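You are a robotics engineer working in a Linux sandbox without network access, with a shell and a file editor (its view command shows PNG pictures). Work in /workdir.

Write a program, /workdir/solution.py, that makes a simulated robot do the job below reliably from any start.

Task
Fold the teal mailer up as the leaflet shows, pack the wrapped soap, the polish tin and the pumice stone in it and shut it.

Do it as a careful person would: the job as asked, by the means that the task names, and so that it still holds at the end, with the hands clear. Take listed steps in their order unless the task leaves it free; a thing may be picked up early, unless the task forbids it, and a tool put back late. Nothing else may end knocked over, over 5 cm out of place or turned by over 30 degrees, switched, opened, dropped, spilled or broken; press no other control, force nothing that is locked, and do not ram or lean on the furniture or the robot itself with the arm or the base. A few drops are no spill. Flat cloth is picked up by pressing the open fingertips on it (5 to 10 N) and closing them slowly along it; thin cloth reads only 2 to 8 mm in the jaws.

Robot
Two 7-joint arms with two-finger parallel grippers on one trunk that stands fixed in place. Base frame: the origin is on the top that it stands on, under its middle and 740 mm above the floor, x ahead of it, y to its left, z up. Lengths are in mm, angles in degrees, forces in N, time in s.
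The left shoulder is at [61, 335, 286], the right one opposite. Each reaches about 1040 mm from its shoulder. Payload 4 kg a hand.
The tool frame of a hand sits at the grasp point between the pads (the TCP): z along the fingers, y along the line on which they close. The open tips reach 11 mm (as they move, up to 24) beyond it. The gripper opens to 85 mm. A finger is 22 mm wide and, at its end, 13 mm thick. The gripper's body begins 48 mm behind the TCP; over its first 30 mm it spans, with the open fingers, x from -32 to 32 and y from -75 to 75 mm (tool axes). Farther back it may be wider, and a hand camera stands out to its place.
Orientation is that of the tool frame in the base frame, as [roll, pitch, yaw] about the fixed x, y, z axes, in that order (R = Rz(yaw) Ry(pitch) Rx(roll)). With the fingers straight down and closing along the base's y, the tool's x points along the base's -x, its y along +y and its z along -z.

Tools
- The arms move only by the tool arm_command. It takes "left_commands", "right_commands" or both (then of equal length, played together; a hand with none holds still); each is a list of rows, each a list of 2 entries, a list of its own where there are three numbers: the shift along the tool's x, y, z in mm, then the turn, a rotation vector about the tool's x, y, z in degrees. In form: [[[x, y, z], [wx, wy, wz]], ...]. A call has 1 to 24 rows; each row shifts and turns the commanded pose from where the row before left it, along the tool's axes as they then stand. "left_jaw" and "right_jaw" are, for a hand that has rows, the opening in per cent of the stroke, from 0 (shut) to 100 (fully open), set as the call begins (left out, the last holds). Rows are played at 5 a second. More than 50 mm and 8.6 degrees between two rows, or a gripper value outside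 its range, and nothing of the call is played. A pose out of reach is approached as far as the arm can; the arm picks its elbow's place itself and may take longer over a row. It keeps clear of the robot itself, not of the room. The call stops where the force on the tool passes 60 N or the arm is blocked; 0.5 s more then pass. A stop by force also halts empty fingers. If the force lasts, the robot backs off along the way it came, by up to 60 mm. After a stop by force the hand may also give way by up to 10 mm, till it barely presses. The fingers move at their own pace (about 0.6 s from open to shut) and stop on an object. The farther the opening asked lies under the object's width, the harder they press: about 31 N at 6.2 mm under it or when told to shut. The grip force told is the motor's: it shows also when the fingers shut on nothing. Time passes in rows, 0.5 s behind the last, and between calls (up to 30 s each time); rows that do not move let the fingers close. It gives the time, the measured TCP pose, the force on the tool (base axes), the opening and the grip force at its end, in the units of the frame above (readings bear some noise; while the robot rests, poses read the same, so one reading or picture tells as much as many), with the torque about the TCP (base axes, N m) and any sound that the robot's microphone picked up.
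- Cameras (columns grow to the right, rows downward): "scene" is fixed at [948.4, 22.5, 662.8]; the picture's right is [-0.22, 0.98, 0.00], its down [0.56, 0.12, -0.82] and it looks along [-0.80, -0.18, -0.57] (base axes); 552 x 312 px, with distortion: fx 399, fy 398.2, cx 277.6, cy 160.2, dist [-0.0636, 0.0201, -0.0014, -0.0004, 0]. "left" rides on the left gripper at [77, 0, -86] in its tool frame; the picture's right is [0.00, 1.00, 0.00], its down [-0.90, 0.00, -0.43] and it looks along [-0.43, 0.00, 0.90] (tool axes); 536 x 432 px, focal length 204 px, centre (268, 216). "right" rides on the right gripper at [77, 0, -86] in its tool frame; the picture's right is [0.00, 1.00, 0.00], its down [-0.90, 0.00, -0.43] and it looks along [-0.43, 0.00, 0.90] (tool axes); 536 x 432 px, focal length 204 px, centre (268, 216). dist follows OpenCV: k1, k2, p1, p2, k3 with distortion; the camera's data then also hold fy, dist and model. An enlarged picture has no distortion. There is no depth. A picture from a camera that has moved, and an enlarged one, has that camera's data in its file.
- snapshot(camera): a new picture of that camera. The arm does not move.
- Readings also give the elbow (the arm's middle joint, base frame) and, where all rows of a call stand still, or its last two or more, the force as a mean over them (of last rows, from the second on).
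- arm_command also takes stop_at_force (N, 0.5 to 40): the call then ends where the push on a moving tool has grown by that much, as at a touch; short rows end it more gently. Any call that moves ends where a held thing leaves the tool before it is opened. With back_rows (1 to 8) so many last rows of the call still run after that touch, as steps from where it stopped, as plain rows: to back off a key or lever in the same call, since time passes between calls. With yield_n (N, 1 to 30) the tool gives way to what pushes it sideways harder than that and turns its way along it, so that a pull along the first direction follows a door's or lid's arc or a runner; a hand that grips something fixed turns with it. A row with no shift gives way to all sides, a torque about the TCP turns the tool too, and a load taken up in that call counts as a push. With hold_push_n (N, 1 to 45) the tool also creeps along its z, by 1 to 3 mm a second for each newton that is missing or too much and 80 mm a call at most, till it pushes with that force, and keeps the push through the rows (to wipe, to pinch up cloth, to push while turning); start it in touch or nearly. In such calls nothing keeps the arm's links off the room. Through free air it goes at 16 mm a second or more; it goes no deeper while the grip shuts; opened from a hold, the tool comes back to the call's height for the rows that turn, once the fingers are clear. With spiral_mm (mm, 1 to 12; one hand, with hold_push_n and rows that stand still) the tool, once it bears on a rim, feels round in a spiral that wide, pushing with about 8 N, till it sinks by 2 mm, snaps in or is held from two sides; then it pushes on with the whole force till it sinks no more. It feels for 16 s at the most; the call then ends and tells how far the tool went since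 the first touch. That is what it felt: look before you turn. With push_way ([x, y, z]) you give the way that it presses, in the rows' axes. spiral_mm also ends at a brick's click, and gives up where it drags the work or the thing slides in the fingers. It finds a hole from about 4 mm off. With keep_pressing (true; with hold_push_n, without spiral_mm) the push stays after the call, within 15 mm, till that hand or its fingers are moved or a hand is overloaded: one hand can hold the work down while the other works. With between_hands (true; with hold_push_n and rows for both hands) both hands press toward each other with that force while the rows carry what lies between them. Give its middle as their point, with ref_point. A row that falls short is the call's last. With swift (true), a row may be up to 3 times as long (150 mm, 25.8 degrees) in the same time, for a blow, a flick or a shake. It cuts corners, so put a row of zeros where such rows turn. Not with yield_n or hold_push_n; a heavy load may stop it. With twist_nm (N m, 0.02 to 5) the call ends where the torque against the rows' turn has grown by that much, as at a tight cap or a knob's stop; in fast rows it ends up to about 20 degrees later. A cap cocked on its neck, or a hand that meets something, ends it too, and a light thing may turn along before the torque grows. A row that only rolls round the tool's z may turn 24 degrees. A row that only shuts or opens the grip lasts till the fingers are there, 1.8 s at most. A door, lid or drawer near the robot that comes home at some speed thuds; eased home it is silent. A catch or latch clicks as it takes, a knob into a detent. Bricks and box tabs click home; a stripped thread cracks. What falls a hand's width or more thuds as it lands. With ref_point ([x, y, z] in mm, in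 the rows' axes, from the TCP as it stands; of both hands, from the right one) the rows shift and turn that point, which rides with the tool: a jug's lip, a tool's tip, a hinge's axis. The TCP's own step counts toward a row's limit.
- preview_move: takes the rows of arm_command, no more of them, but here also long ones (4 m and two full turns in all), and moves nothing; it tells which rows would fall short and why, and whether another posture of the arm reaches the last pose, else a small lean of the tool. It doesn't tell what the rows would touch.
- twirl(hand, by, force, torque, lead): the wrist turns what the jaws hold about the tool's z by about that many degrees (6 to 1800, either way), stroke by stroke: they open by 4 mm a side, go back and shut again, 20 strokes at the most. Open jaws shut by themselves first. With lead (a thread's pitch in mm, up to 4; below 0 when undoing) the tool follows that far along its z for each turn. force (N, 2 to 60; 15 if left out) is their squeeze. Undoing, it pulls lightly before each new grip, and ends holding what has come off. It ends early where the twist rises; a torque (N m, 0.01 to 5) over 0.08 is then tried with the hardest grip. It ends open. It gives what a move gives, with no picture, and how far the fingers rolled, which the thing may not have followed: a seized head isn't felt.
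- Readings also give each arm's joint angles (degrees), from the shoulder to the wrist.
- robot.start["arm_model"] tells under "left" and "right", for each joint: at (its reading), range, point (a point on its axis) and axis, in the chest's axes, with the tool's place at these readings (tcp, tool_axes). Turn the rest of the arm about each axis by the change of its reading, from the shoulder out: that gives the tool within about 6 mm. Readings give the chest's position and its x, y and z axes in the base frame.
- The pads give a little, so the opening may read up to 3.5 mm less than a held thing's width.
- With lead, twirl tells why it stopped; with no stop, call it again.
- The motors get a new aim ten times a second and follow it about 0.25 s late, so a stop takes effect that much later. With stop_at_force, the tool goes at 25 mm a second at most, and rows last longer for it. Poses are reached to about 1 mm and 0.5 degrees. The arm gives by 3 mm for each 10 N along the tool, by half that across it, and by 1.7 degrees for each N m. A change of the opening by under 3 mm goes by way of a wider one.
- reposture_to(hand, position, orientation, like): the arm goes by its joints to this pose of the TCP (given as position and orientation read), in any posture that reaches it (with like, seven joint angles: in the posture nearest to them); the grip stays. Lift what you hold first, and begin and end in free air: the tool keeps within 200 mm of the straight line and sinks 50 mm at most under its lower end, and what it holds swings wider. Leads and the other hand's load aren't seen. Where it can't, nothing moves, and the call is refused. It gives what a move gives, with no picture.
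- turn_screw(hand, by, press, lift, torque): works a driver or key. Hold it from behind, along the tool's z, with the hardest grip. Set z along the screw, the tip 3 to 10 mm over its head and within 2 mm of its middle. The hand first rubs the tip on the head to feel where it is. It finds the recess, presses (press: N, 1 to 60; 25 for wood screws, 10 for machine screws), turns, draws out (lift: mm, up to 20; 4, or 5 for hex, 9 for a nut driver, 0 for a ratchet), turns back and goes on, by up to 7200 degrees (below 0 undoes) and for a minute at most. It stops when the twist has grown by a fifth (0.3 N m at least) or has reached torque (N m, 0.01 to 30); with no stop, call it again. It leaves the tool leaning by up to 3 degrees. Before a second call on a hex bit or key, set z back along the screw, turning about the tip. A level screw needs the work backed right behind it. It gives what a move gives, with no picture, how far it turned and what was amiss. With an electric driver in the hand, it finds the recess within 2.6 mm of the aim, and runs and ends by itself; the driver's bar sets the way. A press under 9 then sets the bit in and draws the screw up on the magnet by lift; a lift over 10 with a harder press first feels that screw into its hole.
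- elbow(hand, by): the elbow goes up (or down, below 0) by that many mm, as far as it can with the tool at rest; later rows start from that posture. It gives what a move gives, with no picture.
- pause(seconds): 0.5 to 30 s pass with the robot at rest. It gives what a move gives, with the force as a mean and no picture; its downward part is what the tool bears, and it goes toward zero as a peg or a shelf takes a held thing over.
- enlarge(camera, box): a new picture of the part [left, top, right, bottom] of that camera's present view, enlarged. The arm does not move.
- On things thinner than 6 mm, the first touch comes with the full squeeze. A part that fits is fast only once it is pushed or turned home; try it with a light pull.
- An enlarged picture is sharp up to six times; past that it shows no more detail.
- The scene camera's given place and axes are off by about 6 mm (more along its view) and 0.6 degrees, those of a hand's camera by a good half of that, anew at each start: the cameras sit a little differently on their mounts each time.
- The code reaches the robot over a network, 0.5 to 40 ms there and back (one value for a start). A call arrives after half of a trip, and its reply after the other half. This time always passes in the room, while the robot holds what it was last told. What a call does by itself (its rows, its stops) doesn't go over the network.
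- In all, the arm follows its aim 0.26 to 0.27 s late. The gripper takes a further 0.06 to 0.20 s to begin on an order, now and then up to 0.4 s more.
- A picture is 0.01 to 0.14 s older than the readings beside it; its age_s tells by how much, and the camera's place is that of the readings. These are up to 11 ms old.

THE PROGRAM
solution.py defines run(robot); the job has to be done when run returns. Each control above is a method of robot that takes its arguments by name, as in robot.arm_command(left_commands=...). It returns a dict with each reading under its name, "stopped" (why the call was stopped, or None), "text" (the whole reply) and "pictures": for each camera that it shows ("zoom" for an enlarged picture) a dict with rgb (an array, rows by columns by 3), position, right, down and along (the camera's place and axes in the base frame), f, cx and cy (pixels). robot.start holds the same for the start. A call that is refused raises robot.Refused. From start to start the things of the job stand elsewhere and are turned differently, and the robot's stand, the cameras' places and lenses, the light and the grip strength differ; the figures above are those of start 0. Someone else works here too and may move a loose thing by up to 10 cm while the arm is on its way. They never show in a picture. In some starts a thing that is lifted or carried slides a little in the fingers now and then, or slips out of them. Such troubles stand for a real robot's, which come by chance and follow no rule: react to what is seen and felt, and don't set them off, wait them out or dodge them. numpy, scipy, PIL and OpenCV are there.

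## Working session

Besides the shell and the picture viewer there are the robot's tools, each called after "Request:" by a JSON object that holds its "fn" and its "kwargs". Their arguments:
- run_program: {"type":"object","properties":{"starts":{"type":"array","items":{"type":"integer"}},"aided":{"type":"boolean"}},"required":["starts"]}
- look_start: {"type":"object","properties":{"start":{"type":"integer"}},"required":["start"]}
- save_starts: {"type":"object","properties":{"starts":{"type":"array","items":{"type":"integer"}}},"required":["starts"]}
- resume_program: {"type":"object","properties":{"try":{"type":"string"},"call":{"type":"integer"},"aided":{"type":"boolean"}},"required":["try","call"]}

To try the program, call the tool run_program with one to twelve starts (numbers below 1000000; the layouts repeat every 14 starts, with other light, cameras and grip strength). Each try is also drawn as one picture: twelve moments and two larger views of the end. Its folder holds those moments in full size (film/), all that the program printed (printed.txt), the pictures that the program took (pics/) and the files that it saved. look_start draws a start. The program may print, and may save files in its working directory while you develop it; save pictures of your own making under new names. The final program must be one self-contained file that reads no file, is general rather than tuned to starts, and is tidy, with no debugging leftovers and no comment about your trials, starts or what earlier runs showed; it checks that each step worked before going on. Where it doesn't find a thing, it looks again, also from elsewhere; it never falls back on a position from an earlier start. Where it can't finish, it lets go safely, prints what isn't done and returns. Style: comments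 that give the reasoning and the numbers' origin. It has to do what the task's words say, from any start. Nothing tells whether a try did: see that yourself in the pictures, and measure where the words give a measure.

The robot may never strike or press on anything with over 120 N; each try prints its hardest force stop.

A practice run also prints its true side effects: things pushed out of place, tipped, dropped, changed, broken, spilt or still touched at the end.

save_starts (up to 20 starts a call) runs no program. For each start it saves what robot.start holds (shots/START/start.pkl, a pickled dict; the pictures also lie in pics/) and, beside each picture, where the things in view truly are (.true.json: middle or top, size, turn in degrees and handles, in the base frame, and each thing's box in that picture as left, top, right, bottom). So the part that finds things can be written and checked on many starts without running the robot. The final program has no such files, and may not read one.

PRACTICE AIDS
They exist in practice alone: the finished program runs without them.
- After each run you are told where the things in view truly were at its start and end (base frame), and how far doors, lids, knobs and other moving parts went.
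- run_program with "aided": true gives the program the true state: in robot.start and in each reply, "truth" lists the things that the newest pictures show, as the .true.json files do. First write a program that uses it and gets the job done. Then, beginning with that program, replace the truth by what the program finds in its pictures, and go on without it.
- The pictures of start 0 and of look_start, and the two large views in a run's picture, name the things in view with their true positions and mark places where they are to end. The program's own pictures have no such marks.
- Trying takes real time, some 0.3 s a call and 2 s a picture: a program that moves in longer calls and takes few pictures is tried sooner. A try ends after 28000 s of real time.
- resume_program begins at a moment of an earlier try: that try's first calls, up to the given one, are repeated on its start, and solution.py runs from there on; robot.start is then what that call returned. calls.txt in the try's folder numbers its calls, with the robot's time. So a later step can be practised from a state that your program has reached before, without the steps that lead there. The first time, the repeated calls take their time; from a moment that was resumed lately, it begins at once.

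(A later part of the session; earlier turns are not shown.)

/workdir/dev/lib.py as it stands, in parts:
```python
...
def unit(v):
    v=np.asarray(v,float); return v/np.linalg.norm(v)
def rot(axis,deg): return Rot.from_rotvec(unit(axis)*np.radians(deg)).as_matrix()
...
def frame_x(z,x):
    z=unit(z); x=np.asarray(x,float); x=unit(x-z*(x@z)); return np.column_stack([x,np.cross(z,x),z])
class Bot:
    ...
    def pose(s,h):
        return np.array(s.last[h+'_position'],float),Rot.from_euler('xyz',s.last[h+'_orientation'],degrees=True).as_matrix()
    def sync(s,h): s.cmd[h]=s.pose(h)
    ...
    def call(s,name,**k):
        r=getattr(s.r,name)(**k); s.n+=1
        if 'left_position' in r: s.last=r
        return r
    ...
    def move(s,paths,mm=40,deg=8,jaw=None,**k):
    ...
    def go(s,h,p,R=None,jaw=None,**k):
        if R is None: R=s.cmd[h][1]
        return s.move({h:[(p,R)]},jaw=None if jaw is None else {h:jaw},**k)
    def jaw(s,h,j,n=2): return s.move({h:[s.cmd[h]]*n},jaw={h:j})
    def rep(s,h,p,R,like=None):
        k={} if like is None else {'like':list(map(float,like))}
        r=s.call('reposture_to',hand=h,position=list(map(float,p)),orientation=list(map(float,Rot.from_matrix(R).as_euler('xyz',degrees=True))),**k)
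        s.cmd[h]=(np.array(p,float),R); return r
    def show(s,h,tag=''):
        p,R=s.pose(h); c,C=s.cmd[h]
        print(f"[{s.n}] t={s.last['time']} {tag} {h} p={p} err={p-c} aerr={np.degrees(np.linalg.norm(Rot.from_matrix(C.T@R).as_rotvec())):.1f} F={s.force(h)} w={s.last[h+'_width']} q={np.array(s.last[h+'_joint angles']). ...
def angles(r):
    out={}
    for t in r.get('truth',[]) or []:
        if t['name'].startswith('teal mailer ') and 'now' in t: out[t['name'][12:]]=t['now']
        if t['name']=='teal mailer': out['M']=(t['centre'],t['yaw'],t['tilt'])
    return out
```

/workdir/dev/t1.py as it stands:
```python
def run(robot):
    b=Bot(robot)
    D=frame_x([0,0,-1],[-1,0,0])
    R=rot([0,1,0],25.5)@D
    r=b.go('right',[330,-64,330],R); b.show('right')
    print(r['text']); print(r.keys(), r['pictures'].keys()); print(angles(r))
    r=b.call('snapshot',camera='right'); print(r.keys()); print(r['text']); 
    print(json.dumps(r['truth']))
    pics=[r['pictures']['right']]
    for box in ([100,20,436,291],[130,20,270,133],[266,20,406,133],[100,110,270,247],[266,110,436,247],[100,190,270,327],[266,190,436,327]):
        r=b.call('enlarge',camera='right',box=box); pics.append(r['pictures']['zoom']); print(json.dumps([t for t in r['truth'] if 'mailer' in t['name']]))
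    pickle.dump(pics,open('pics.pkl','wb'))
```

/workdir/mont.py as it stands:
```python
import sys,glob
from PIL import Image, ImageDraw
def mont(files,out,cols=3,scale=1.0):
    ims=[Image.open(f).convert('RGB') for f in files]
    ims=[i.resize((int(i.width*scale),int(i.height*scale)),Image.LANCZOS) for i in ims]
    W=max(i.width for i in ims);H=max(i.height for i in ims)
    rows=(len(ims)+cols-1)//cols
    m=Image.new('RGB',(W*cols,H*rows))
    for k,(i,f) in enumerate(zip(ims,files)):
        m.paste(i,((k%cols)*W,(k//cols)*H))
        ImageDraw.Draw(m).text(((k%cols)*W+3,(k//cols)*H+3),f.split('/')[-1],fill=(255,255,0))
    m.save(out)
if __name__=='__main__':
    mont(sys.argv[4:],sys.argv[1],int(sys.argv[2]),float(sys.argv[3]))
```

View /workdir/pics/rect.png

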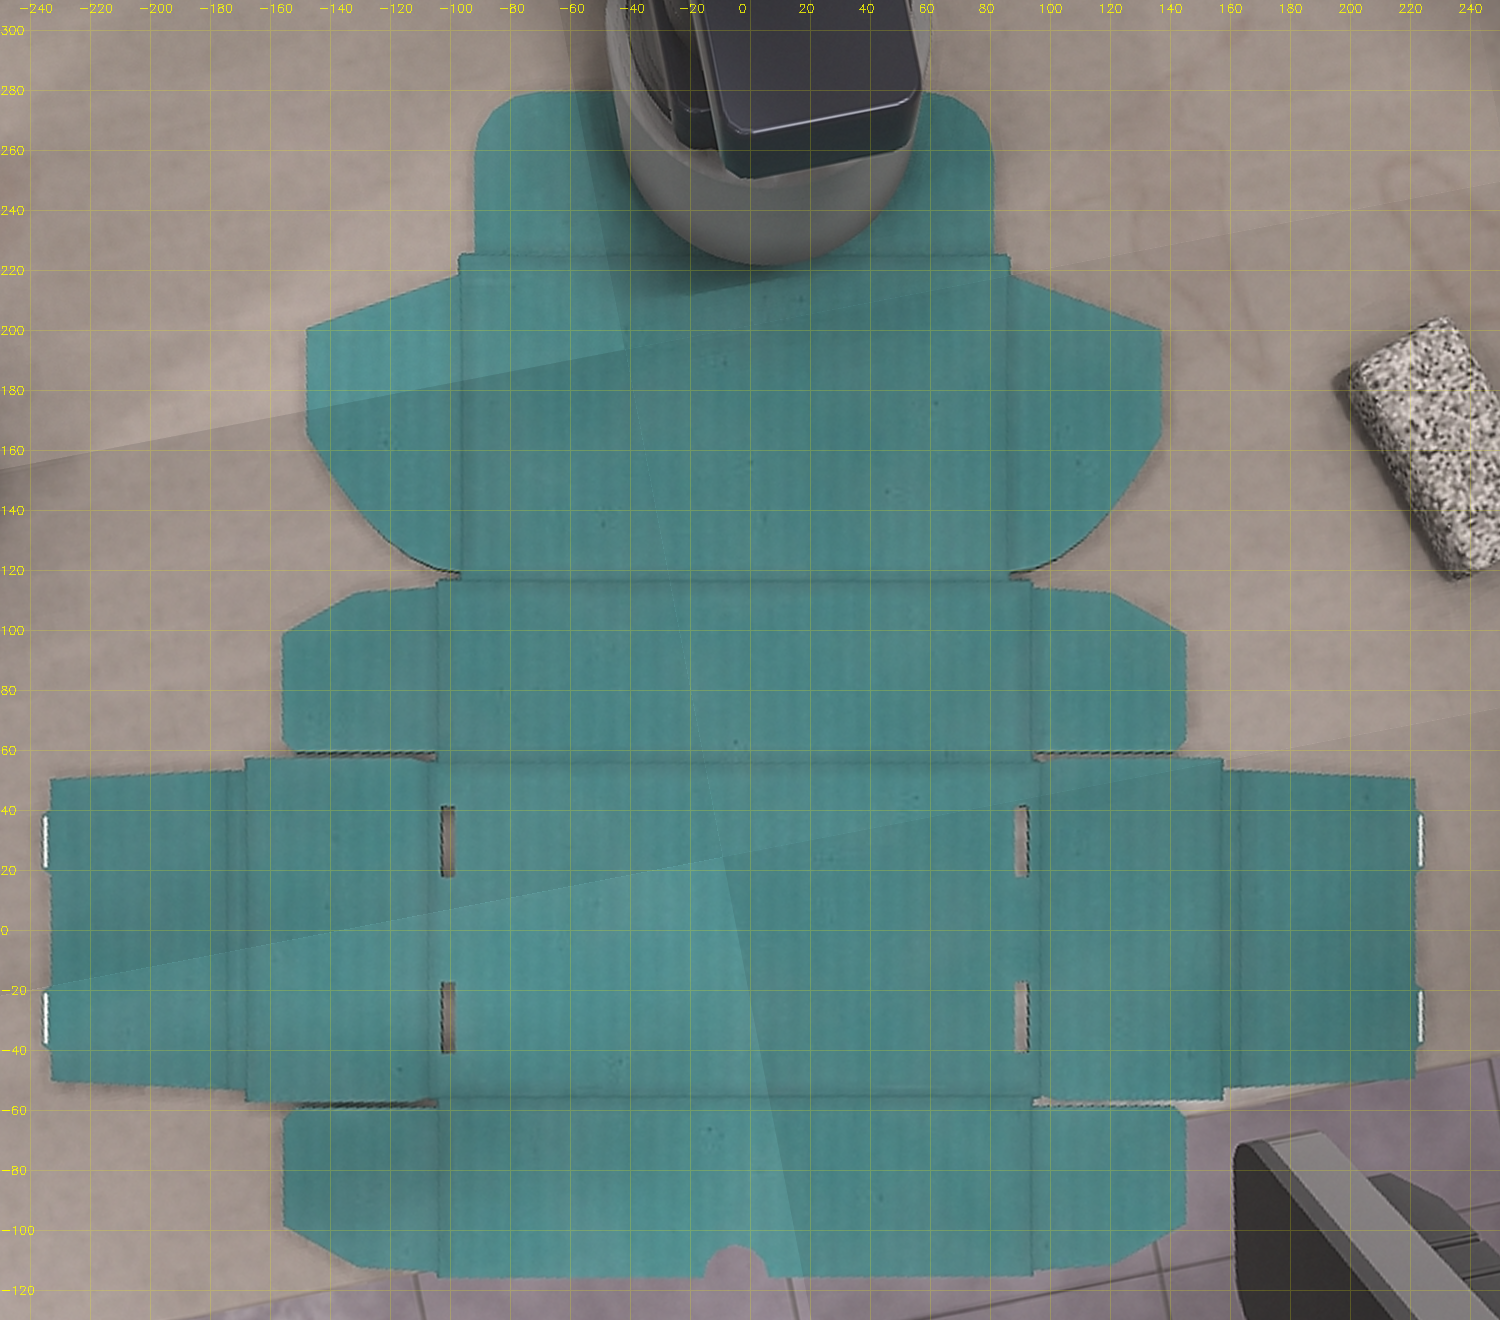

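```bash
cd /workdir; pip list 2>/dev/null | head -30; cat >> dev/lib.py <<'EOF'
class MF:
    def __init__(s,c,yaw):
        a=np.radians(yaw); s.c=np.array([c[0],c[1],0.]); s.R=rot([0,0,1],yaw)
    def p(s,u,v,z): return s.c+s.R@np.array([u,v,z],float)
    def d(s,u,v,z): return s.R@np.array([u,v,z],float)
    def inv(s,p): return s.R.T@(np.asarray(p,float)-s.c)
def mf(r):
    for t in r['truth']:
        if t['name']=='teal mailer': return MF(t['centre'],t['yaw'])
def short(r):
    a=angles(r); return ' '.join(f"{''.join(w[0] for w in k.split())}={v}" for k,v in a.items())
EOF
cat > dev/t2.py <<'EOF'
def run(robot):
    b=Bot(robot); M=mf(robot.start)
    D=frame_x([0,0,-1],M.d(0,1,0))
    Rr=rot(M.d(0,1,0),-20)@D
    b.go('right',M.p(-40,0,45),Rr,jaw=0); b.show('right')
    r=b.move({'right':[b.cmd['right']]*8},hold_push_n=20,keep_pressing=True); b.sync('right'); b.show('right'); print(r['text'][-400:])
    b.go('left',M.p(250,0,150),D,jaw=0); b.show('left')
    b.go('left',M.p(250,0,35),D); b.show('left')
    r=b.go('left',M.p(250,0,15),D,mm=1,stop_at_force=3); b.show('left')
    z=b.pose('left')[0][2]+0.8
    b.go('left',M.p(250,0,z),D); b.show('left')
    r=b.go('left',M.p(228,0,z),D,mm=1,stop_at_force=3); b.show('left'); print(M.inv(b.pose('left')[0]),short(r))
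    u=M.inv(b.pose('left')[0])[0]
    b.call('snapshot',camera='left')
    for du,dz in [(0.5,0),(0.5,2),(0.6,4),(0.8,8),(1.5,14),(3,20),(6,28),(12,35),(20,40)]:
        r=b.go('left',M.p(u-du,0,z+dz),D,mm=2); b.show('left'); print('   ',short(r))
    b.call('snapshot',camera='left');b.call('snapshot',camera='right')
EOF
./mk dev/lib.py dev/t2.py
```

```text
built
```

Request:
{"fn": "run_program", "kwargs": {"starts": [3], "aided": true}}

```text
start 3: the program ran to its end; ended at 27 s after 19 calls; force stops 0; side effects: set box is still touched; picture: runs/006_start3/film.png
truly, at the start (base frame, mm): teal mailer middle [266.0, -64.0, 2.0], turned 79.0 degrees; wrapped soap middle [292.0, 239.0, 9.0], turned -12.0 degrees; teal mailer inside top [263.0, -63.0, 3.0], turned 79.0 degrees; polish tin middle [206.0, 323.0, 9.0], turned -16.0 degrees; pumice stone middle [157.0, 201.0, 9.0], turned 19.0 degrees; teal mailer right front ear middle [375.0, 42.0, 2.0], turned to -0.0 degrees (shut 90.0, open 0.0); teal mailer front wall middle [352.0, -81.0, 2.0], turned to -0.0 degrees (shut 90.0, open 0.0); teal mailer right outer wall middle [292.0, 67.0, 2.0], turned to 0.0 degrees (shut 90.0, open 0.0); teal mailer right wall top middle [299.0, 100.0, 2.0], turned to 0.0 degrees (shut 90.0, open 0.0); teal mailer right inner wall middle [306.0, 133.0, 2.0], turned to 0.0 degrees (shut 90.0, open 0.0); teal mailer right back ear middle [207.0, 75.0, 2.0], turned to 0.0 degrees (shut 90.0, open 0.0); teal mailer back wall middle [181.0, -47.0, 2.0], turned to -0.0 degrees (shut 90.0, open 0.0); teal mailer left front ear middle [326.0, -203.0, 2.0], turned to -0.0 degrees (shut 90.0, open 0.0); terminal cap middle [295.0, 395.0, 13.0],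 turned 90.0 degrees; teal mailer left outer wall middle [240.0, -196.0, 2.0], turned to -0.0 degrees (shut 90.0, open 0.0); terminal cap middle [295.0, 450.0, 13.0], turned 90.0 degrees
truly, at the end (base frame, mm): teal mailer middle [267.0, -63.0, 2.0], turned 79.0 degrees; wrapped soap middle [292.0, 239.0, 9.0], turned -12.0 degrees; teal mailer inside top [263.0, -62.0, 3.0], turned 79.0 degrees; polish tin middle [206.0, 323.0, 9.0], turned -16.0 degrees; pumice stone middle [157.0, 201.0, 9.0], turned 19.0 degrees; teal mailer right inner wall middle [306.0, 134.0, 2.0], turned to -0.0 degrees (shut 90.0, open 0.0); teal mailer right wall top middle [299.0, 101.0, 2.0], turned to -0.0 degrees (shut 90.0, open 0.0); teal mailer front wall middle [352.0, -80.0, 2.0], turned to 0.0 degrees (shut 90.0, open 0.0); teal mailer back wall middle [181.0, -46.0, 2.0], turned to 0.0 degrees (shut 90.0, open 0.0); teal mailer right outer wall middle [293.0, 68.0, 2.0], turned to 0.0 degrees (shut 90.0, open 0.0); teal mailer left outer wall middle [241.0, -195.0, 2.0], turned to 0.0 degrees (shut 90.0, open 0.0); teal mailer left front ear middle [327.0, -202.0, 2.0], turned to 0.0 degrees (shut 90.0, open 0.0); teal mailer left back ear middle [158.0, -169.0, 2.0], turned to 0.0 degrees (shut 90.0, open 0.0); teal mailer right back ear middle [207.0, 76.0, 2.0], turned to 0.0 degrees (shut 90.0, open 0.0); teal mailer right front ear middle [375.0, 43.0, 2.0], turned to 0.0 degrees (shut 90.0, open 0.0); teal mailer left wall top middle [234.0, -228.0, 2.0], turned to -0.0 degrees (shut 90.0, open 0.0)
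truly, parts that move: teal mailer right front ear turns from 90 (shut) to 0 (open) degrees: -0 at the start, -0 to -0 on the way, 0 at the end; teal mailer front wall turns from 90 (shut) to 0 (open) degrees: -0 at the start, -0 to -0 on the way, 0 at the end; teal mailer right outer wall turns from 90 (shut) to 0 (open) degrees: 0 at the start, 0 to 0 on the way, 0 at the end; teal mailer right wall top turns from 90 (shut) to 0 (open) degrees: 0 at the start, 0 to 0 on the way, -0 at the end; teal mailer right inner wall turns from 90 (shut) to 0 (open) degrees: 0 at the start, 0 to 0 on the way, -0 at the end; teal mailer right back ear turns from 90 (shut) to 0 (open) degrees: 0 at the start, 0 to 0 on the way, 0 at the end; teal mailer back wall turns from 90 (shut) to 0 (open) degrees: -0 at the start, -0 to -0 on the way, 0 at the end; teal mailer left front ear turns from 90 (shut) to 0 (open) degrees: -0 at the start, -0 to -0 on the way, 0 at the end
 133.  69.  35.  90.]
[240.3  -0.4  25.8] M=([267.0, -63.0, 2.0], 79.0, 0) riw=-0.0 rwt=-0.0 fw=0.0 bw=0.0 low=0.0 row=0.0 lfe=0.0 lbe=0.0 lwt=-0.0 rbe=0.0 rfe=0.0
[9] t=16.4  left p=[312.  171.7  24.7] err=[0.2 0.3 0. ] aerr=0.4 F=[-1.2 -0.3  5.9] w=0.2 q=[ -2.  45. -49. 133.  69.  35.  89.]
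    M=([267.0, -63.0, 2.0], 79.0, 0) riw=-0.0 rwt=-0.0 fw=0.0 bw=0.0 row=0.0 low=0.0 lfe=0.0 lbe=0.0 lwt=-0.0 rbe=0.0 rfe=0.0
[10] t=17.1  left p=[312.  171.7  26. ] err=[ 0.2  0.3 -0.7] aerr=0.4 F=[ 0.6 -1.2  1.8] w=0.2 q=[ -3.  44. -50. 133.  69.  35.  89.]
    M=([267.0, -63.0, 2.0], 79.0, 0) riw=-0.0 rwt=-0.0 fw=0.0 bw=0.0 row=0.0 low=0.0 lfe=0.0 lbe=0.0 lwt=-0.0 rbe=0.0 rfe=0.0
[11] t=18.1  left p=[311.5 170.8  27.9] err=[-0.2 -0.5 -0.8] aerr=0.5 F=[-0.2 -1.3  0.8] w=0.2 q=[ -3.  44. -50. 133.  68.  36.  90.]
    M=([267.0, -63.0, 2.0], 79.0, 0) riw=-0.0 rwt=-0.0 fw=0.0 bw=0.0 row=0.0 low=0.0 lfe=0.0 lbe=0.0 lwt=-0.0 rbe=0.0 rfe=0.0
[12] t=19.2  left p=[311.4 170.8  31.4] err=[-0.3 -0.3 -1.3] aerr=0.5 F=[-0.9  0.3 -0.1] w=0.2 q=[ -3.  44. -51. 133.  67.  36.  90.]
    M=([267.0, -63.0, 2.0], 79.0, 0) riw=-0.0 rwt=-0.0 fw=0.0 bw=0.0 low=0.0 row=0.0 lfe=0.0 lbe=0.0 lwt=-0.0 rbe=0.0 rfe=0.0
[13] t=20.6  left p=[311.1 169.5  37.8] err=[-0.5 -0.9 -0.9] aerr=0.5 F=[-0.4 -0.6 -0.5] w=0.2 q=[ -4.  43. -52. 132.  65.  37.  92.]
    M=([267.0, -63.0, 2.0], 79.0, 0) riw=-0.0 rwt=-0.0 fw=0.0 bw=0.0 low=0.0 row=0.0 lfe=0.0 lbe=0.0 lwt=-0.0 rbe=0.0 rfe=0.0
[14] t=21.9  left p=[311.  168.3  43.6] err=[-0.3 -0.6 -1.1] aerr=0.4 F=[ 0.4  0.5 -0.2] w=0.2 q=[ -4.  42. -53. 132.  63.  38.  93.]
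    M=([267.0, -63.0, 2.0], 79.0, 0) riw=-0.0 rwt=-0.0 fw=0.0 bw=0.0 low=0.0 row=0.0 lfe=0.0 lbe=0.0 lwt=-0.0 rbe=0.0 rfe=0.0
[15] t=23.4  left p=[310.9 165.6  50.9] err=[ 0.2 -0.4 -1.8] aerr=0.5 F=[-0.1  0.7  0.3] w=0.2 q=[ -5.  42. -55. 132.  61.  39.  95.]
    M=([267.0, -63.0, 2.0], 79.0, 0) riw=-0.0 rwt=-0.0 fw=0.0 bw=0.0 low=0.0 row=0.0 lfe=0.0 lbe=0.0 lwt=-0.0 rbe=0.0 rfe=0.0
[16] t=25.0  left p=[309.  159.3  58.4] err=[-0.6 -0.8 -1.3] aerr=0.5 F=[-0.5 -0.4 -0.8] w=0.2 q=[ -5.  41. -56. 131.  59.  40.  95.]
    M=([267.0, -63.0, 2.0], 79.0, 0) riw=-0.0 rwt=-0.0 fw=0.0 bw=0.0 low=0.0 row=0.0 lfe=0.0 lbe=0.0 lwt=-0.0 rbe=0.0 rfe=0.0
[17] t=26.5  left p=[307.3 150.7  63.4] err=[-0.7 -1.5 -1.3] aerr=0.5 F=[-0.7 -0.3  0.5] w=0.2 q=[ -4.  41. -57. 130.  58.  41.  95.]
    M=([267.0, -63.0, 2.0], 79.0, 0) riw=-0.0 rwt=-0.0 fw=0.0 bw=0.0 row=0.0 low=0.0 lfe=0.0 lbe=0.0 rbe=0.0 rfe=0.0 lwt=-0.0
```

```bash
cd /workdir; head -24 runs/006_start3/printed.txt | cut -c1-250; python3 mont.py pics/m.png 3 1.0 runs/006_start3/pics/0[0-9][1-9]*.png
```

```text
[1] t=3.4  right p=[ 261.3 -100.8   52.5] err=[2.9 2.5 7.5] aerr=2.3 F=[ 0.5 -0.9  0.3] w=0.0 q=[  9.  33. -35. 145. -44.  -8. 176.]
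[2] t=5.6  right p=[263.  -92.2  26. ] err=[0. 0. 0.] aerr=0.0 F=[-2.  -5.1 18.2] w=0.0 q=[ 10.  41. -37. 145. -41. -17. 173.]
 -2.47, 8.49]
right_still pressing with: 20
right_moment: [-0.16, 0.0, -0.03]
right_width: 0.0
right_grasp_force: 20.2
right_joint angles: [10.4, 40.7, -36.9, 144.6, -40.9, -16.6, 173.3]
right_elbow: [330.2, -287.3, 607.8]
right joints allow a turn about the tool's z of: [360.0, -80.0]
chest position: [-0.1, -0.2, 285.7]
chest axes: [[1.0, 0.0, 0.0002], [0.0, 1.0, -0.0001], [-0.0002, 0.0001, 1.0]]
[3] t=7.7  left p=[313.2 180.5 149.1] err=[-0.5 -0.9 -0.9] aerr=0.2 F=[0.2 0.  0. ] w=0.2 q=[-24.  33. -76. 125.  41.  54. 114.]
[4] t=8.8  left p=[312.6 181.6  35. ] err=[-1.1  0.2 -0. ] aerr=0.2 F=[ 0.7 -0.6 -0.2] w=0.2 q=[ -6.  43. -52. 134.  66.  36.  93.]
  STOPPED stopped in row 13 (left hand): the force on the tool changed by as much as was asked; the commanded pose now lies on the row's line, as far along as the tool got
[5] t=11.9  left p=[313.3 181.   23.9] err=[0. 0. 0.] aerr=0.0 F=[ 1.   0.  -0.4] w=0.2 q=[ -4.  44. -49. 134.  70.  34.  90.]
[6] t=12.7  left p=[313.4 181.   24. ] err=[-0.3 -0.4 -0.7] aerr=0.2 F=[ 0.5 -0.5  0.9] w=0.2 q=[ -4.  44. -49. 134.  70.  34.  90.]
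  STOPPED stopped in row 12 (left hand): the force on the tool changed by as much as was asked; the commanded pose now lies on the row's line, as far along as the tool got
[7] t=15.6  left p=[312.2 171.8  25.8] err=[0. 0. 0.] aerr=0.0 F=[-0.9 -0.9  2.1] w=0.2 q=[ -3.  45. -50. 133.  69.  35.  90.]
[240.3  -0.4  25.8] M=([267.0, -63.0, 2.0], 79.0, 0) riw=-0.0 rwt=-0.0 fw=0.0 bw=0.0 low=0.0 row=0.0 lfe=0.0 lbe=0.0 lwt=-0.0 rbe=0.0 rfe=0.0
[9] t=16.4  left p=[312.  171.7  24.7] err=[0.2 0.3 0. ] aerr=0.4 F=[-1.2 -0.3  5.9] w=0.2 q=[ -2.  45. -49. 133.  69.  35.  89.]
    M=([267.0, -63.0, 2.0], 79.0, 0) riw=-0.0 rwt=-0.0 fw=0.0 bw=0.0 row=0.0 low=0.0 lfe=0.0 lbe=0.0 lwt=-0.0 rbe=0.0 rfe=0.0
[10] t=17.1  left p=[312.  171.7  26. ] err=[ 0.2  0.3 -0.7] aerr=0.4 F=[ 0.6 -1.2  1.8] w=0.2 q=[ -3.  44. -50. 133.  69.  35.  89.]
    M=([267.0, -63.0, 2.0], 79.0, 0) riw=-0.0 rwt=-0.0 fw=0.0 bw=0.0 row=0.0 low=0.0 lfe=0.0 lbe=0.0 lwt=-0.0 rbe=0.0 rfe=0.0
```

View /workdir/pics/m.png

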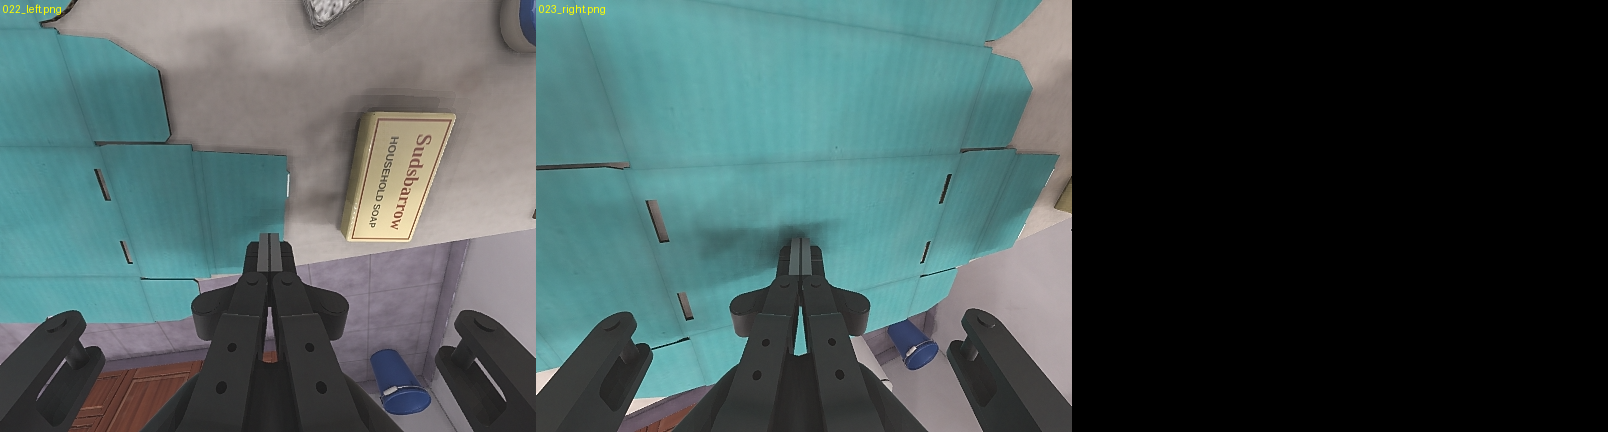

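```bash
cd /workdir; cat > dev/t3.py <<'EOF'
def run(robot):
    b=Bot(robot); pics=[]
    D=frame_x([0,0,-1],[-1,0,0])
    def shot(box=None):
        r=b.call('snapshot',camera='right') if box is None else b.call('enlarge',camera='right',box=box)
        p=list(r['pictures'].values())[0]; p['pose']=b.pose('left'); pics.append(p)
    # right camera looks along +y, level
    Rr=rot([1,0,0],-25.5)@frame_x([0,1,0],[0,0,1])
    Rr=frame_x([0,np.cos(np.radians(25.5)),np.sin(np.radians(25.5))],[0,0,1])
    b.rep('right',[420,-130,230],Rr); b.show('right')
    b.go('left',[420,150,300],D,jaw=100); b.show('left')
    shot(); shot([188,80,348,240]); shot([228,190,308,254])
    b.go('left',[420,150,300],rot([0,0,1],90)@D); b.show('left')
    shot([188,80,348,240]); shot([228,180,308,244])
    b.jaw('left',0,6)
    shot([188,80,348,240]); shot([228,180,308,244])
    pickle.dump(pics,open('pics.pkl','wb'))
EOF
./mk dev/lib.py dev/t3.py
```

```text
built
```

Request:
{"fn": "run_program", "kwargs": {"starts": [3]}}

```text
start 3: the program crashed; ended at 0 s after 1 calls; force stops 0; side effects: none; picture: runs/007_start3/film.png
truly, at the start (base frame, mm): teal mailer middle [266.0, -64.0, 2.0], turned 79.0 degrees; wrapped soap middle [292.0, 239.0, 9.0], turned -12.0 degrees; teal mailer inside top [263.0, -63.0, 3.0], turned 79.0 degrees; polish tin middle [206.0, 323.0, 9.0], turned -16.0 degrees; pumice stone middle [157.0, 201.0, 9.0], turned 19.0 degrees; teal mailer right front ear middle [375.0, 42.0, 2.0], turned to -0.0 degrees (shut 90.0, open 0.0); teal mailer front wall middle [352.0, -81.0, 2.0], turned to -0.0 degrees (shut 90.0, open 0.0); teal mailer right outer wall middle [292.0, 67.0, 2.0], turned to 0.0 degrees (shut 90.0, open 0.0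); teal mailer right wall top middle [299.0, 100.0, 2.0], turned to 0.0 degrees (shut 90.0, open 0.0); teal mailer right inner wall middle [306.0, 133.0, 2.0], turned to 0.0 degrees (shut 90.0, open 0.0); teal mailer right back ear middle [207.0, 75.0, 2.0], turned to 0.0 degrees (shut 90.0, open 0.0); teal mailer back wall middle [181.0, -47.0, 2.0], turned to -0.0 degrees (shut 90.0, open 0.0); teal mailer left front ear middle [326.0, -203.0, 2.0], turned to -0.0 degrees (shut 90.0, open 0.0); terminal cap middle [295.0, 395.0, 13.0], turned 90.0 degrees; teal mailer left outer wall middle [240.0, -196.0, 2.0], turned to -0.0 degrees (shut 90.0, open 0.0); terminal cap middle [295.0, 450.0, 13.0], turned 90.0 degrees
truly, at the end (base frame, mm): teal mailer middle [266.0, -64.0, 2.0], turned 79.0 degrees; wrapped soap middle [292.0, 239.0, 9.0], turned -12.0 degrees; teal mailer inside top [263.0, -63.0, 3.0], turned 79.0 degrees; polish tin middle [206.0, 323.0, 9.0], turned -16.0 degrees; pumice stone middle [157.0, 201.0, 9.0], turned 19.0 degrees; teal mailer right front ear middle [375.0, 42.0, 2.0], turned to -0.0 degrees (shut 90.0, open 0.0); teal mailer front wall middle [352.0, -81.0, 2.0], turned to -0.0 degrees (shut 90.0, open 0.0); teal mailer right outer wall middle [292.0, 67.0, 2.0], turned to 0.0 degrees (shut 90.0, open 0.0); teal mailer right wall top middle [299.0, 100.0, 2.0], turned to 0.0 degrees (shut 90.0, open 0.0); teal mailer right inner wall middle [306.0, 133.0, 2.0], turned to 0.0 degrees (shut 90.0, open 0.0); teal mailer right back ear middle [207.0, 75.0, 2.0], turned to 0.0 degrees (shut 90.0, open 0.0); teal mailer back wall middle [181.0, -47.0, 2.0], turned to -0.0 degrees (shut 90.0, open 0.0); teal mailer left front ear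 middle [326.0, -203.0, 2.0], turned to -0.0 degrees (shut 90.0, open 0.0); terminal cap middle [295.0, 395.0, 13.0], turned 90.0 degrees; teal mailer left outer wall middle [240.0, -196.0, 2.0], turned to -0.0 degrees (shut 90.0, open 0.0); terminal cap middle [295.0, 450.0, 13.0], turned 90.0 degrees
truly, parts that move: teal mailer right front ear turns from 90 (shut) to 0 (open) degrees: -0 at the start, -0 to -0 on the way, -0 at the end; teal mailer front wall turns from 90 (shut) to 0 (open) degrees: -0 at the start, -0 to -0 on the way, -0 at the end; teal mailer right outer wall turns from 90 (shut) to 0 (open) degrees: 0 at the start, 0 to 0 on the way, 0 at the end; teal mailer right wall top turns from 90 (shut) to 0 (open) degrees: 0 at the start, 0 to 0 on the way, 0 at the end; teal mailer right inner wall turns from 90 (shut) to 0 (open) degrees: 0 at the start, 0 to 0 on the way, 0 at the end; teal mailer right back ear turns from 90 (shut) to 0 (open) degrees: 0 at the start, 0 to 0 on the way, 0 at the end; teal mailer back wall turns from 90 (shut) to 0 (open) degrees: -0 at the start, -0 to -0 on the way, -0 at the end; teal mailer left front ear turns from 90 (shut) to 0 (open) degrees: -0 at the start, -0 to -0 on the way, -0 at the end
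Traceback (most recent call last):
  File "solution.py", line 88, in run
    b.rep('right',[420,-130,230],Rr); b.show('right')
    ~~~~~^^^^^^^^^^^^^^^^^^^^^^^^^^^
  File "solution.py", line 57, in rep
    r=s.call('reposture_to',hand=h,position=list(map(float,p)),orientation=list(map(float,Rot.from_matrix(R).as_euler('xyz',degrees=True))),**k)
  File "solution.py", line 20, in call
    r=getattr(s.r,name)(**k); s.n+=1
Refused: it found no way there; nothing moved
```

```bash
cd /workdir; cat >> dev/lib.py <<'EOF'
class Kin:
    def __init__(s,start,h):
        m=start['arm_model'][h]; C=np.array(start['chest axes'],float).T; c=np.array(start['chest position'],float)
        s.at=np.array(m['at']); s.lo,s.hi=np.array(m['range']).T
        s.pt=np.array(m['point'])@C.T+c; s.ax=np.array([unit(a) for a in m['axis']])@C.T
        s.tcp=C@np.array(m['tcp'])+c; s.R=C@np.array(m['tool_axes']).T
        s.K=np.array([[[0,-z,y],[z,0,-x],[-y,x,0]] for x,y,z in s.ax]); s.K2=s.K@s.K
    def fk(s,q):
        a=np.radians(np.asarray(q)-s.at); E=np.eye(3)+np.sin(a)[:,None,None]*s.K+(1-np.cos(a))[:,None,None]*s.K2
        R=np.eye(3); t=np.zeros(3); P=np.empty((7,3)); A=np.empty((7,3))
        for i in range(7):
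            P[i]=R@s.pt[i]+t; A[i]=R@s.ax[i]; R=R@E[i]; t=P[i]-R@s.pt[i]
        return R@s.tcp+t,R@s.R,P,A
    def ik(s,p,R,q,margin=4,n=60):
        q=np.array(q,float)
        for _ in range(n):
            t,Q,P,A=s.fk(q); e=np.r_[p-t,300*Rot.from_matrix(R@Q.T).as_rotvec()]
            if np.linalg.norm(e)<1: return q
            J=np.vstack([np.cross(A,t-P).T,300*A.T]); free=np.ones(7,bool)
            for _ in range(3):
                Jf=J*free; d=np.degrees(Jf.T@np.linalg.solve(Jf@Jf.T+100*np.eye(6),e))
                hit=((q<=s.lo+margin)&(d<0))|((q>=s.hi-margin)&(d>0))
                if not hit.any(): break
                free&=~hit
            q=np.clip(q+d*min(1,20/max(abs(d).max(),1e-9)),s.lo+margin,s.hi-margin)
    def solve(s,p,R,n=30,seed=0):
        g=np.random.default_rng(seed); out=[]
        for _ in range(n):
            q=s.ik(np.asarray(p,float),R,g.uniform(s.lo*.8,s.hi*.8))
            if q is not None: out.append(q)
        return out
EOF
python3 - <<'EOF'
exec(open('dev/lib.py').read())
st=pickle.load(open('shots/3/start.pkl','rb'))
K=Kin(st,'right')
print(K.fk([30.3, 24.5, -4.7, 76.4, -12.6, 100.1, 145.1])[:3])
print(K.fk(np.zeros(7))[:4])
for nm,x in (('up',[0,0,1]),('down',[0,0,-1])):
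  for p in ([420,-130,230],[550,-130,330],[600,-50,330]):
    Rr=frame_x([0,np.cos(np.radians(25.5)),np.sin(np.radians(25.5))*x[2]],x)
    t=time.time(); S=K.solve(p,Rr); print(nm,p,len(S),time.time()-t)
    for q in S[:4]: print('  ',q.round(0),K.fk(q)[2][3])
EOF
```

```text
(array([329.1, -64.1, 330.7]), array([[-0.9,  0. , -0.4],
       [ 0. ,  1. ,  0. ],
       [ 0.4,  0. , -0.9]]), array([[  59.8, -330.2,  157.4],
       [  62.6, -334.8,  285.7],
       [ 141.1, -296.3,  477.2],
       [ 212.8, -247.2,  668.8],
       [ 377. , -124.6,  630. ],
       [ 462.2,  -64.8,  610.1],
       [ 390.2,  -64.4,  459. ]]))
(array([  59.8, -328.9, 1330.3]), array([[-1., -0., -0.],
       [ 0., -1.,  0.],
       [-0.,  0.,  1.]]), array([[  59.8, -330.2,  157.4],
       [  59.9, -335.6,  285.7],
       [  59.8, -341.9,  496.1],
       [  59.8, -335.6,  706.5],
       [  59.8, -329.2,  914.9],
       [  59.8, -329. , 1020.8],
       [  59.8, -328.9, 1188.2]]), array([[ 0.,  0.,  1.],
       [ 0.,  1.,  0.],
       [ 0., -0., -1.],
       [ 0.,  1., -0.],
       [-0.,  0., -1.],
       [ 0.,  1.,  0.],
       [ 0., -0., -1.]]))
up [420, -130, 230] 11 0.7412199974060059
   [ 116. -117.  106.  115.  169.  -44.  -56.] [ 237.1 -665.1  102.4]
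   [-52.  97. -55. 112. -45.  58. 157.] [ 310.8 -665.4  242.8]
   [-43.  85. -40. 112. -58.  74. 170.] [ 363.7 -618.9  324.3]
   [-54.  99. -59. 112. 139. -55. -27.] [ 298.8 -670.9  222.4]
up [550, -130, 330] 14 0.6584680080413818
   [ 130. -105.   91.   96.  161.  -49.  -67.] [ 331.8 -635.5  185.9]
   [-27.  67. -29.  94. -78.  95. 152.] [ 400.6 -510.6  454.4]
   [-14.  62.  -7.  95. -89. 112. 154.] [ 419.9 -422.6  483. ]
   [-30.  69. -34.  94. -75.  90. 151.] [ 395.3 -530.5  442.2]
up [600, -50, 330] 23 0.48001980781555176
   [ 149. -122.   59.   86.   24.   46.   81.] [ 374.  -505.6   67.4]
   [ 143. -102.   91.   86.  155.  -48.  -61.] [ 396.1 -568.7  200.9]
   [-23.  75. -44.  84. -75.  80. 147.] [ 429.  -495.8  401.8]
   [  -2.   65.   -3.   85. -101.  109.  147.] [ 439.4 -349.3  466.6]
down [420, -130, 230] 19 0.5324199199676514
   [134. -40. 136. 122. -51.  52. -41.] [ 256.  -511.8  611. ]
   [ 119.  -80.   86.  122.   32.   36. -126.] [ 269.8 -685.7  367.8]
   [ -9.  32.   4. 121. -68.  75. -27.] [ 279.6 -371.8  642.2]
   [ 26.  44.  57. 122. -76. 107. -17.] [ 327.4 -208.9  587.2]
down [550, -130, 330] 18 0.5553402900695801
   [142. -40. 136.  91. -42.  67. -68.] [ 281.5 -482.3  609.8]
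   [ 130.  -71.   84.   91.   17.   55. -117.] [ 323.3 -624.8  430.6]
   [ -9.  34.   0.  90. -64.  84. -56.] [ 289.7 -372.5  635.7]
   [ 21.  41.  52.  91. -83. 109. -49.] [ 325.1 -236.4  598.8]
down [600, -50, 330] 20 0.5384719371795654
   [156. -44. 140.  81. -43.  62. -75.] [ 332.  -435.   589.5]
   [ 143.  -70.   89.   81.   17.   52. -118.] [ 382.2 -554.8  436.6]
   [ -7.  40. -13.  79. -61.  73. -67.] [ 324.8 -370.   610.2]
   [ 25.  44.  45.  81. -89. 101. -59.] [ 333.3 -213.1  583.5]
```

```bash
cd /workdir; cat > dev/t3.py <<'EOF'
def run(robot):
    b=Bot(robot); pics=[]
    D=frame_x([0,0,-1],[-1,0,0])
    def shot(c=None,w=0):
        if c is None: r=b.call('snapshot',camera='right')
        else:
            p=pics[0]; d=np.array(c)-p['position']; x=p['cx']+p['f']*(d@p['right'])/(d@p['along']); y=p['cy']+p['f']*(d@p['down'])/(d@p['along'])
            r=b.call('enlarge',camera='right',box=[int(x-w),int(y-w*.8),int(x+w),int(y+w*.8)])
        p=list(r['pictures'].values())[0]; p['pose']=b.pose('left'); pics.append(p)
    Rr=frame_x([0,np.cos(np.radians(25.5)),-np.sin(np.radians(25.5))],[0,0,-1])
    b.rep('right',[550,-130,330],Rr,like=[-9,34,0,90,-64,84,-56]); b.show('right')
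    b.go('left',[550,100,210],D,jaw=100); b.show('left')
    shot(); shot([550,100,270],90)
    b.go('left',[550,100,210],rot([0,0,1],-90)@D); b.show('left')
    shot([550,100,270],90)
    b.jaw('left',0,6); shot([550,100,270],90)
    b.go('left',[550,20,300]); b.show('left')
    shot([550,20,300],45)
    b.jaw('left',30,6); shot([550,20,300],45)
    b.go('left',[550,20,300],D,jaw=0); b.show('left')
    shot([550,20,300],45)
    pickle.dump(pics,open('pics.pkl','wb'))
EOF
./mk dev/lib.py dev/t3.py
```

```text
built
```

Request:
{"fn": "run_program", "kwargs": {"starts": [3], "aided": true}}

```text
start 3: the program ran to its end; ended at 25 s after 14 calls; force stops 0; side effects: none; picture: runs/008_start3/film.png
truly, at the start (base frame, mm): teal mailer middle [266.0, -64.0, 2.0], turned 79.0 degrees; wrapped soap middle [292.0, 239.0, 9.0], turned -12.0 degrees; teal mailer inside top [263.0, -63.0, 3.0], turned 79.0 degrees; polish tin middle [206.0, 323.0, 9.0], turned -16.0 degrees; pumice stone middle [157.0, 201.0, 9.0], turned 19.0 degrees; teal mailer right front ear middle [375.0, 42.0, 2.0], turned to -0.0 degrees (shut 90.0, open 0.0); teal mailer front wall middle [352.0, -81.0, 2.0], turned to -0.0 degrees (shut 90.0, open 0.0); teal mailer right outer wall middle [292.0, 67.0, 2.0], turned to 0.0 degrees (shut 90.0, open 0.0); teal mailer right wall top middle [299.0, 100.0, 2.0], turned to 0.0 degrees (shut 90.0, open 0.0); teal mailer right inner wall middle [306.0, 133.0, 2.0], turned to 0.0 degrees (shut 90.0, open 0.0); teal mailer right back ear middle [207.0, 75.0, 2.0], turned to 0.0 degrees (shut 90.0, open 0.0); teal mailer back wall middle [181.0, -47.0, 2.0], turned to -0.0 degrees (shut 90.0, open 0.0); teal mailer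 left front ear middle [326.0, -203.0, 2.0], turned to -0.0 degrees (shut 90.0, open 0.0); terminal cap middle [295.0, 395.0, 13.0], turned 90.0 degrees; teal mailer left outer wall middle [240.0, -196.0, 2.0], turned to -0.0 degrees (shut 90.0, open 0.0); terminal cap middle [295.0, 450.0, 13.0], turned 90.0 degrees
truly, at the end (base frame, mm): teal mailer middle [266.0, -64.0, 2.0], turned 79.0 degrees; wrapped soap middle [292.0, 239.0, 9.0], turned -12.0 degrees; teal mailer inside top [263.0, -63.0, 3.0], turned 79.0 degrees; polish tin middle [206.0, 323.0, 9.0], turned -16.0 degrees; pumice stone middle [157.0, 201.0, 9.0], turned 19.0 degrees; teal mailer right front ear middle [375.0, 42.0, 2.0], turned to -0.0 degrees (shut 90.0, open 0.0); teal mailer right inner wall middle [306.0, 133.0, 2.0], turned to 0.0 degrees (shut 90.0, open 0.0); teal mailer right wall top middle [299.0, 100.0, 2.0], turned to 0.0 degrees (shut 90.0, open 0.0); teal mailer right outer wall middle [292.0, 67.0, 2.0], turned to 0.0 degrees (shut 90.0, open 0.0); teal mailer front wall middle [352.0, -81.0, 2.0], turned to -0.0 degrees (shut 90.0, open 0.0); teal mailer left front ear middle [326.0, -203.0, 2.0], turned to -0.0 degrees (shut 90.0, open 0.0); teal mailer right back ear middle [207.0, 75.0, 2.0], turned to 0.0 degrees (shut 90.0, open 0.0); terminal cap middle [295.0, 395.0, 13.0], turned 90.0 degrees
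truly, parts that move: teal mailer right front ear turns from 90 (shut) to 0 (open) degrees: -0 at the start, -0 to -0 on the way, -0 at the end; teal mailer front wall turns from 90 (shut) to 0 (open) degrees: -0 at the start, -0 to -0 on the way, -0 at the end; teal mailer right outer wall turns from 90 (shut) to 0 (open) degrees: 0 at the start, 0 to 0 on the way, 0 at the end; teal mailer right wall top turns from 90 (shut) to 0 (open) degrees: 0 at the start, 0 to 0 on the way, 0 at the end; teal mailer right inner wall turns from 90 (shut) to 0 (open) degrees: 0 at the start, 0 to 0 on the way, 0 at the end; teal mailer right back ear turns from 90 (shut) to 0 (open) degrees: 0 at the start, 0 to 0 on the way, 0 at the end; teal mailer back wall turns from 90 (shut) to 0 (open) degrees: -0 at the start, -0 to -0 on the way, -0 at the end; teal mailer left front ear turns from 90 (shut) to 0 (open) degrees: -0 at the start, -0 to -0 on the way, -0 at the end
[1] t=10.2  right p=[ 550.2 -130.   330.1] err=[0.2 0.  0.1] aerr=0.2 F=[ 0.5 -0.9  0.3] w=85.3 q=[ -9.  34.   1.  90. -64.  84. -56.]
[2] t=13.2  left p=[549.6  99.7 210.5] err=[-0.4 -0.3  0.5] aerr=0.1 F=[ 0.7 -0.1  0.2] w=85.1 q=[ -4.  51. -66.  73.  46.  83. 123.]
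[5] t=16.1  left p=[548.8 100.4 209.5] err=[-1.2  0.4 -0.5] aerr=21.0 F=[-0.4  0.2 -0.1] w=85.1 q=[  -3.   79. -115.   73.   86.  117.  176.]
[9] t=20.0  left p=[549.5  92.7 216. ] err=[ -0.5  72.7 -84. ] aerr=21.0 F=[1.5 1.  0. ] w=0.0 q=[  -2.   78. -115.   72.   86.  117.  176.]
[13] t=25.1  left p=[549.2  94.1 218.2] err=[ -0.8  74.1 -81.8] aerr=21.0 F=[-0.2  0.3 -0.3] w=0.0 q=[ -6.  63. -88.  72.  64.  97.  92.]
```

```bash
cd /workdir; python3 mont.py pics/m.png 3 1.0 $(ls runs/008_start3/pics/*.png | grep -v /000)
```

```text
(no output)
```

View /workdir/pics/m.png

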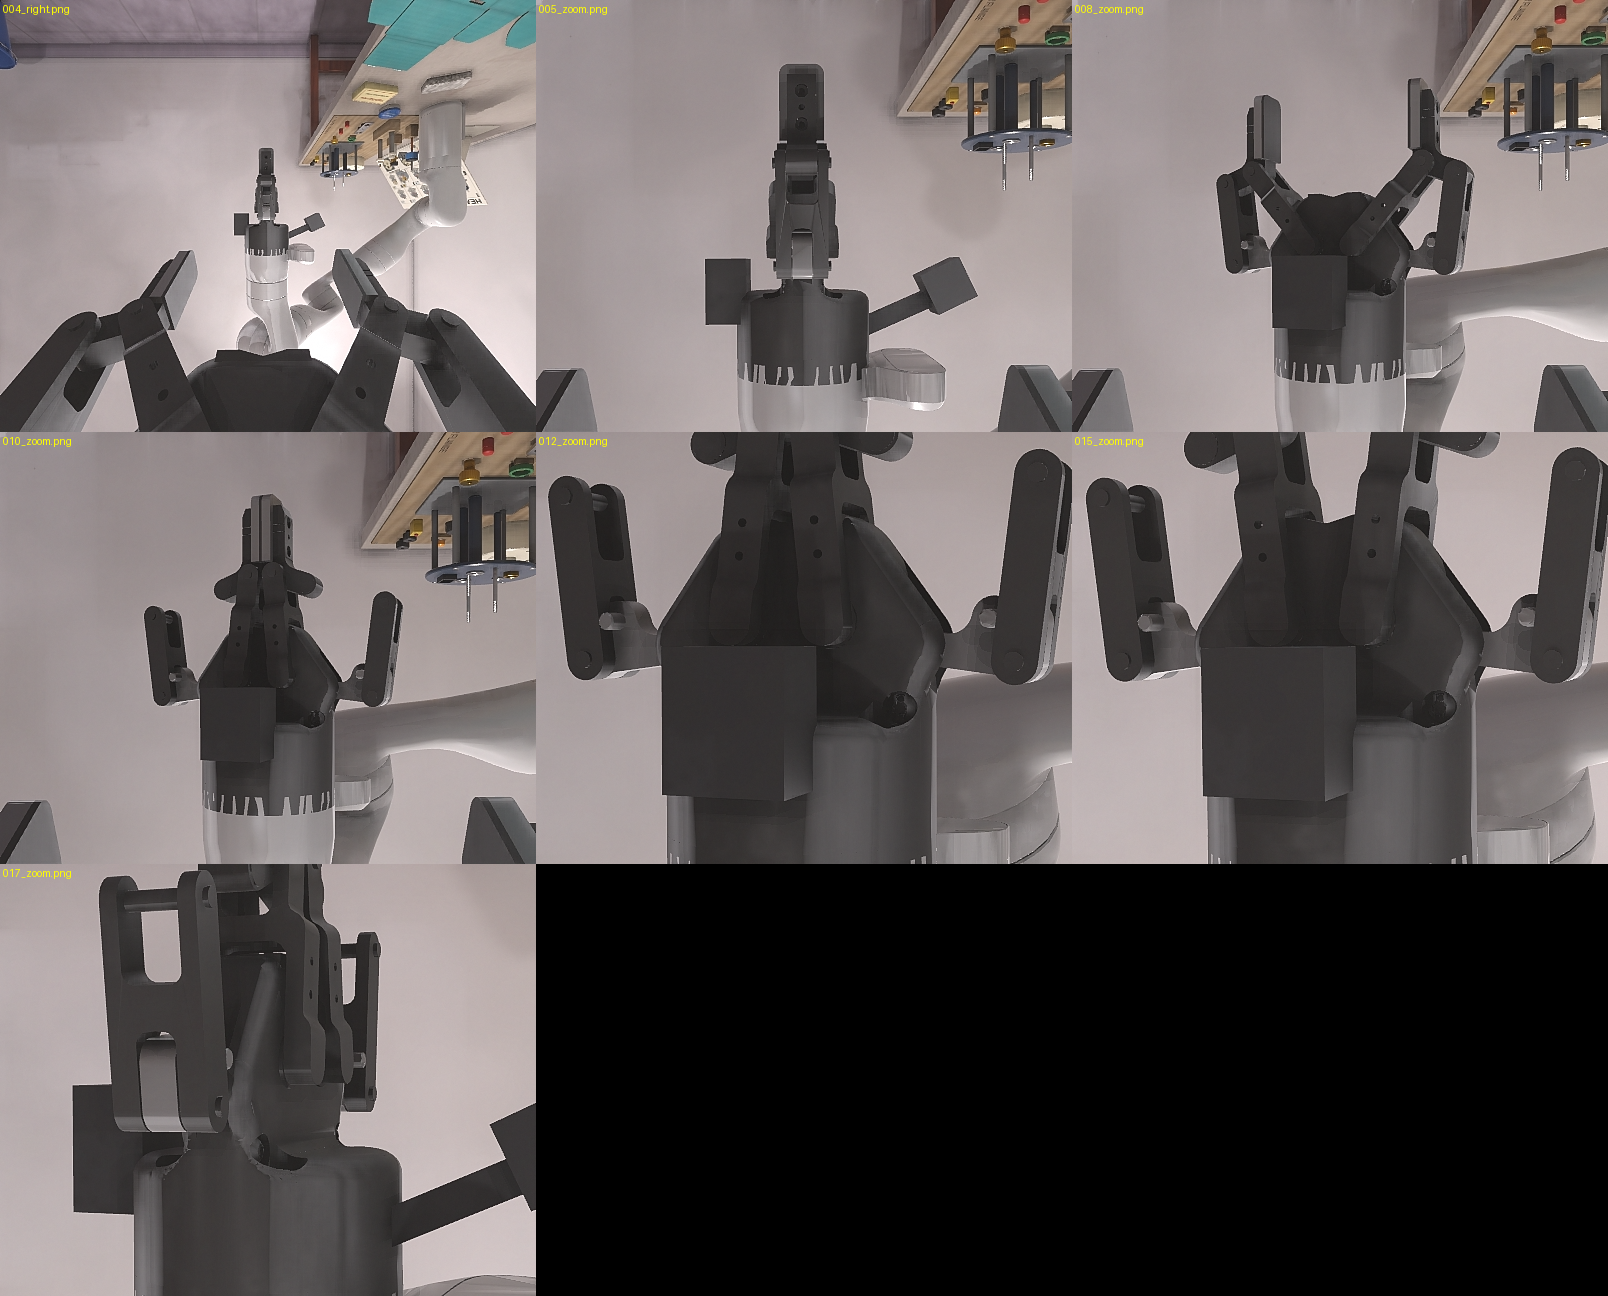

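```bash
cd /workdir; cat > dev/t3.py <<'EOF'
def run(robot):
    b=Bot(robot); pics=[]
    D=frame_x([0,0,-1],[-1,0,0])
    def shot(c=None,w=0):
        if c is None: r=b.call('snapshot',camera='right')
        else:
            p=pics[0]; d=np.array(c)-p['position']; x=p['cx']+p['f']*(d@p['right'])/(d@p['along']); y=p['cy']+p['f']*(d@p['down'])/(d@p['along'])
            r=b.call('enlarge',camera='right',box=[int(x-w),int(y-w*.8),int(x+w),int(y+w*.8)])
        p=list(r['pictures'].values())[0]; p['pose']=b.pose('left'); pics.append(p)
    Rr=frame_x([0,np.cos(np.radians(25.5)),-np.sin(np.radians(25.5))],[0,0,-1])
    b.rep('right',[550,-130,330],Rr,like=[-9,34,0,90,-64,84,-56]); b.show('right')
    b.go('left',[550,100,210],rot([0,0,1],90)@D,jaw=100); b.show('left')
    shot(); shot([550,100,270],90)
    b.jaw('left',0,6); shot([550,100,270],90)
    r=b.go('left',[550,0,280]); b.show('left')
    shot([550,0,280],45)
    b.jaw('left',30,6); shot([550,0,280],45)
    r=b.go('left',[550,0,280],D,jaw=0); b.show('left')
    shot([550,0,280],45)
    for k in range(8):
        r=b.go('left',[550,-15*k,280],D); b.show('left')
        if np.linalg.norm(b.pose('left')[0]-b.cmd['left'][0])>5: print(r['text']); print(list(r)); break
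    shot()
    pickle.dump(pics,open('pics.pkl','wb'))
EOF
./mk dev/lib.py dev/t3.py
```

```text
built
```

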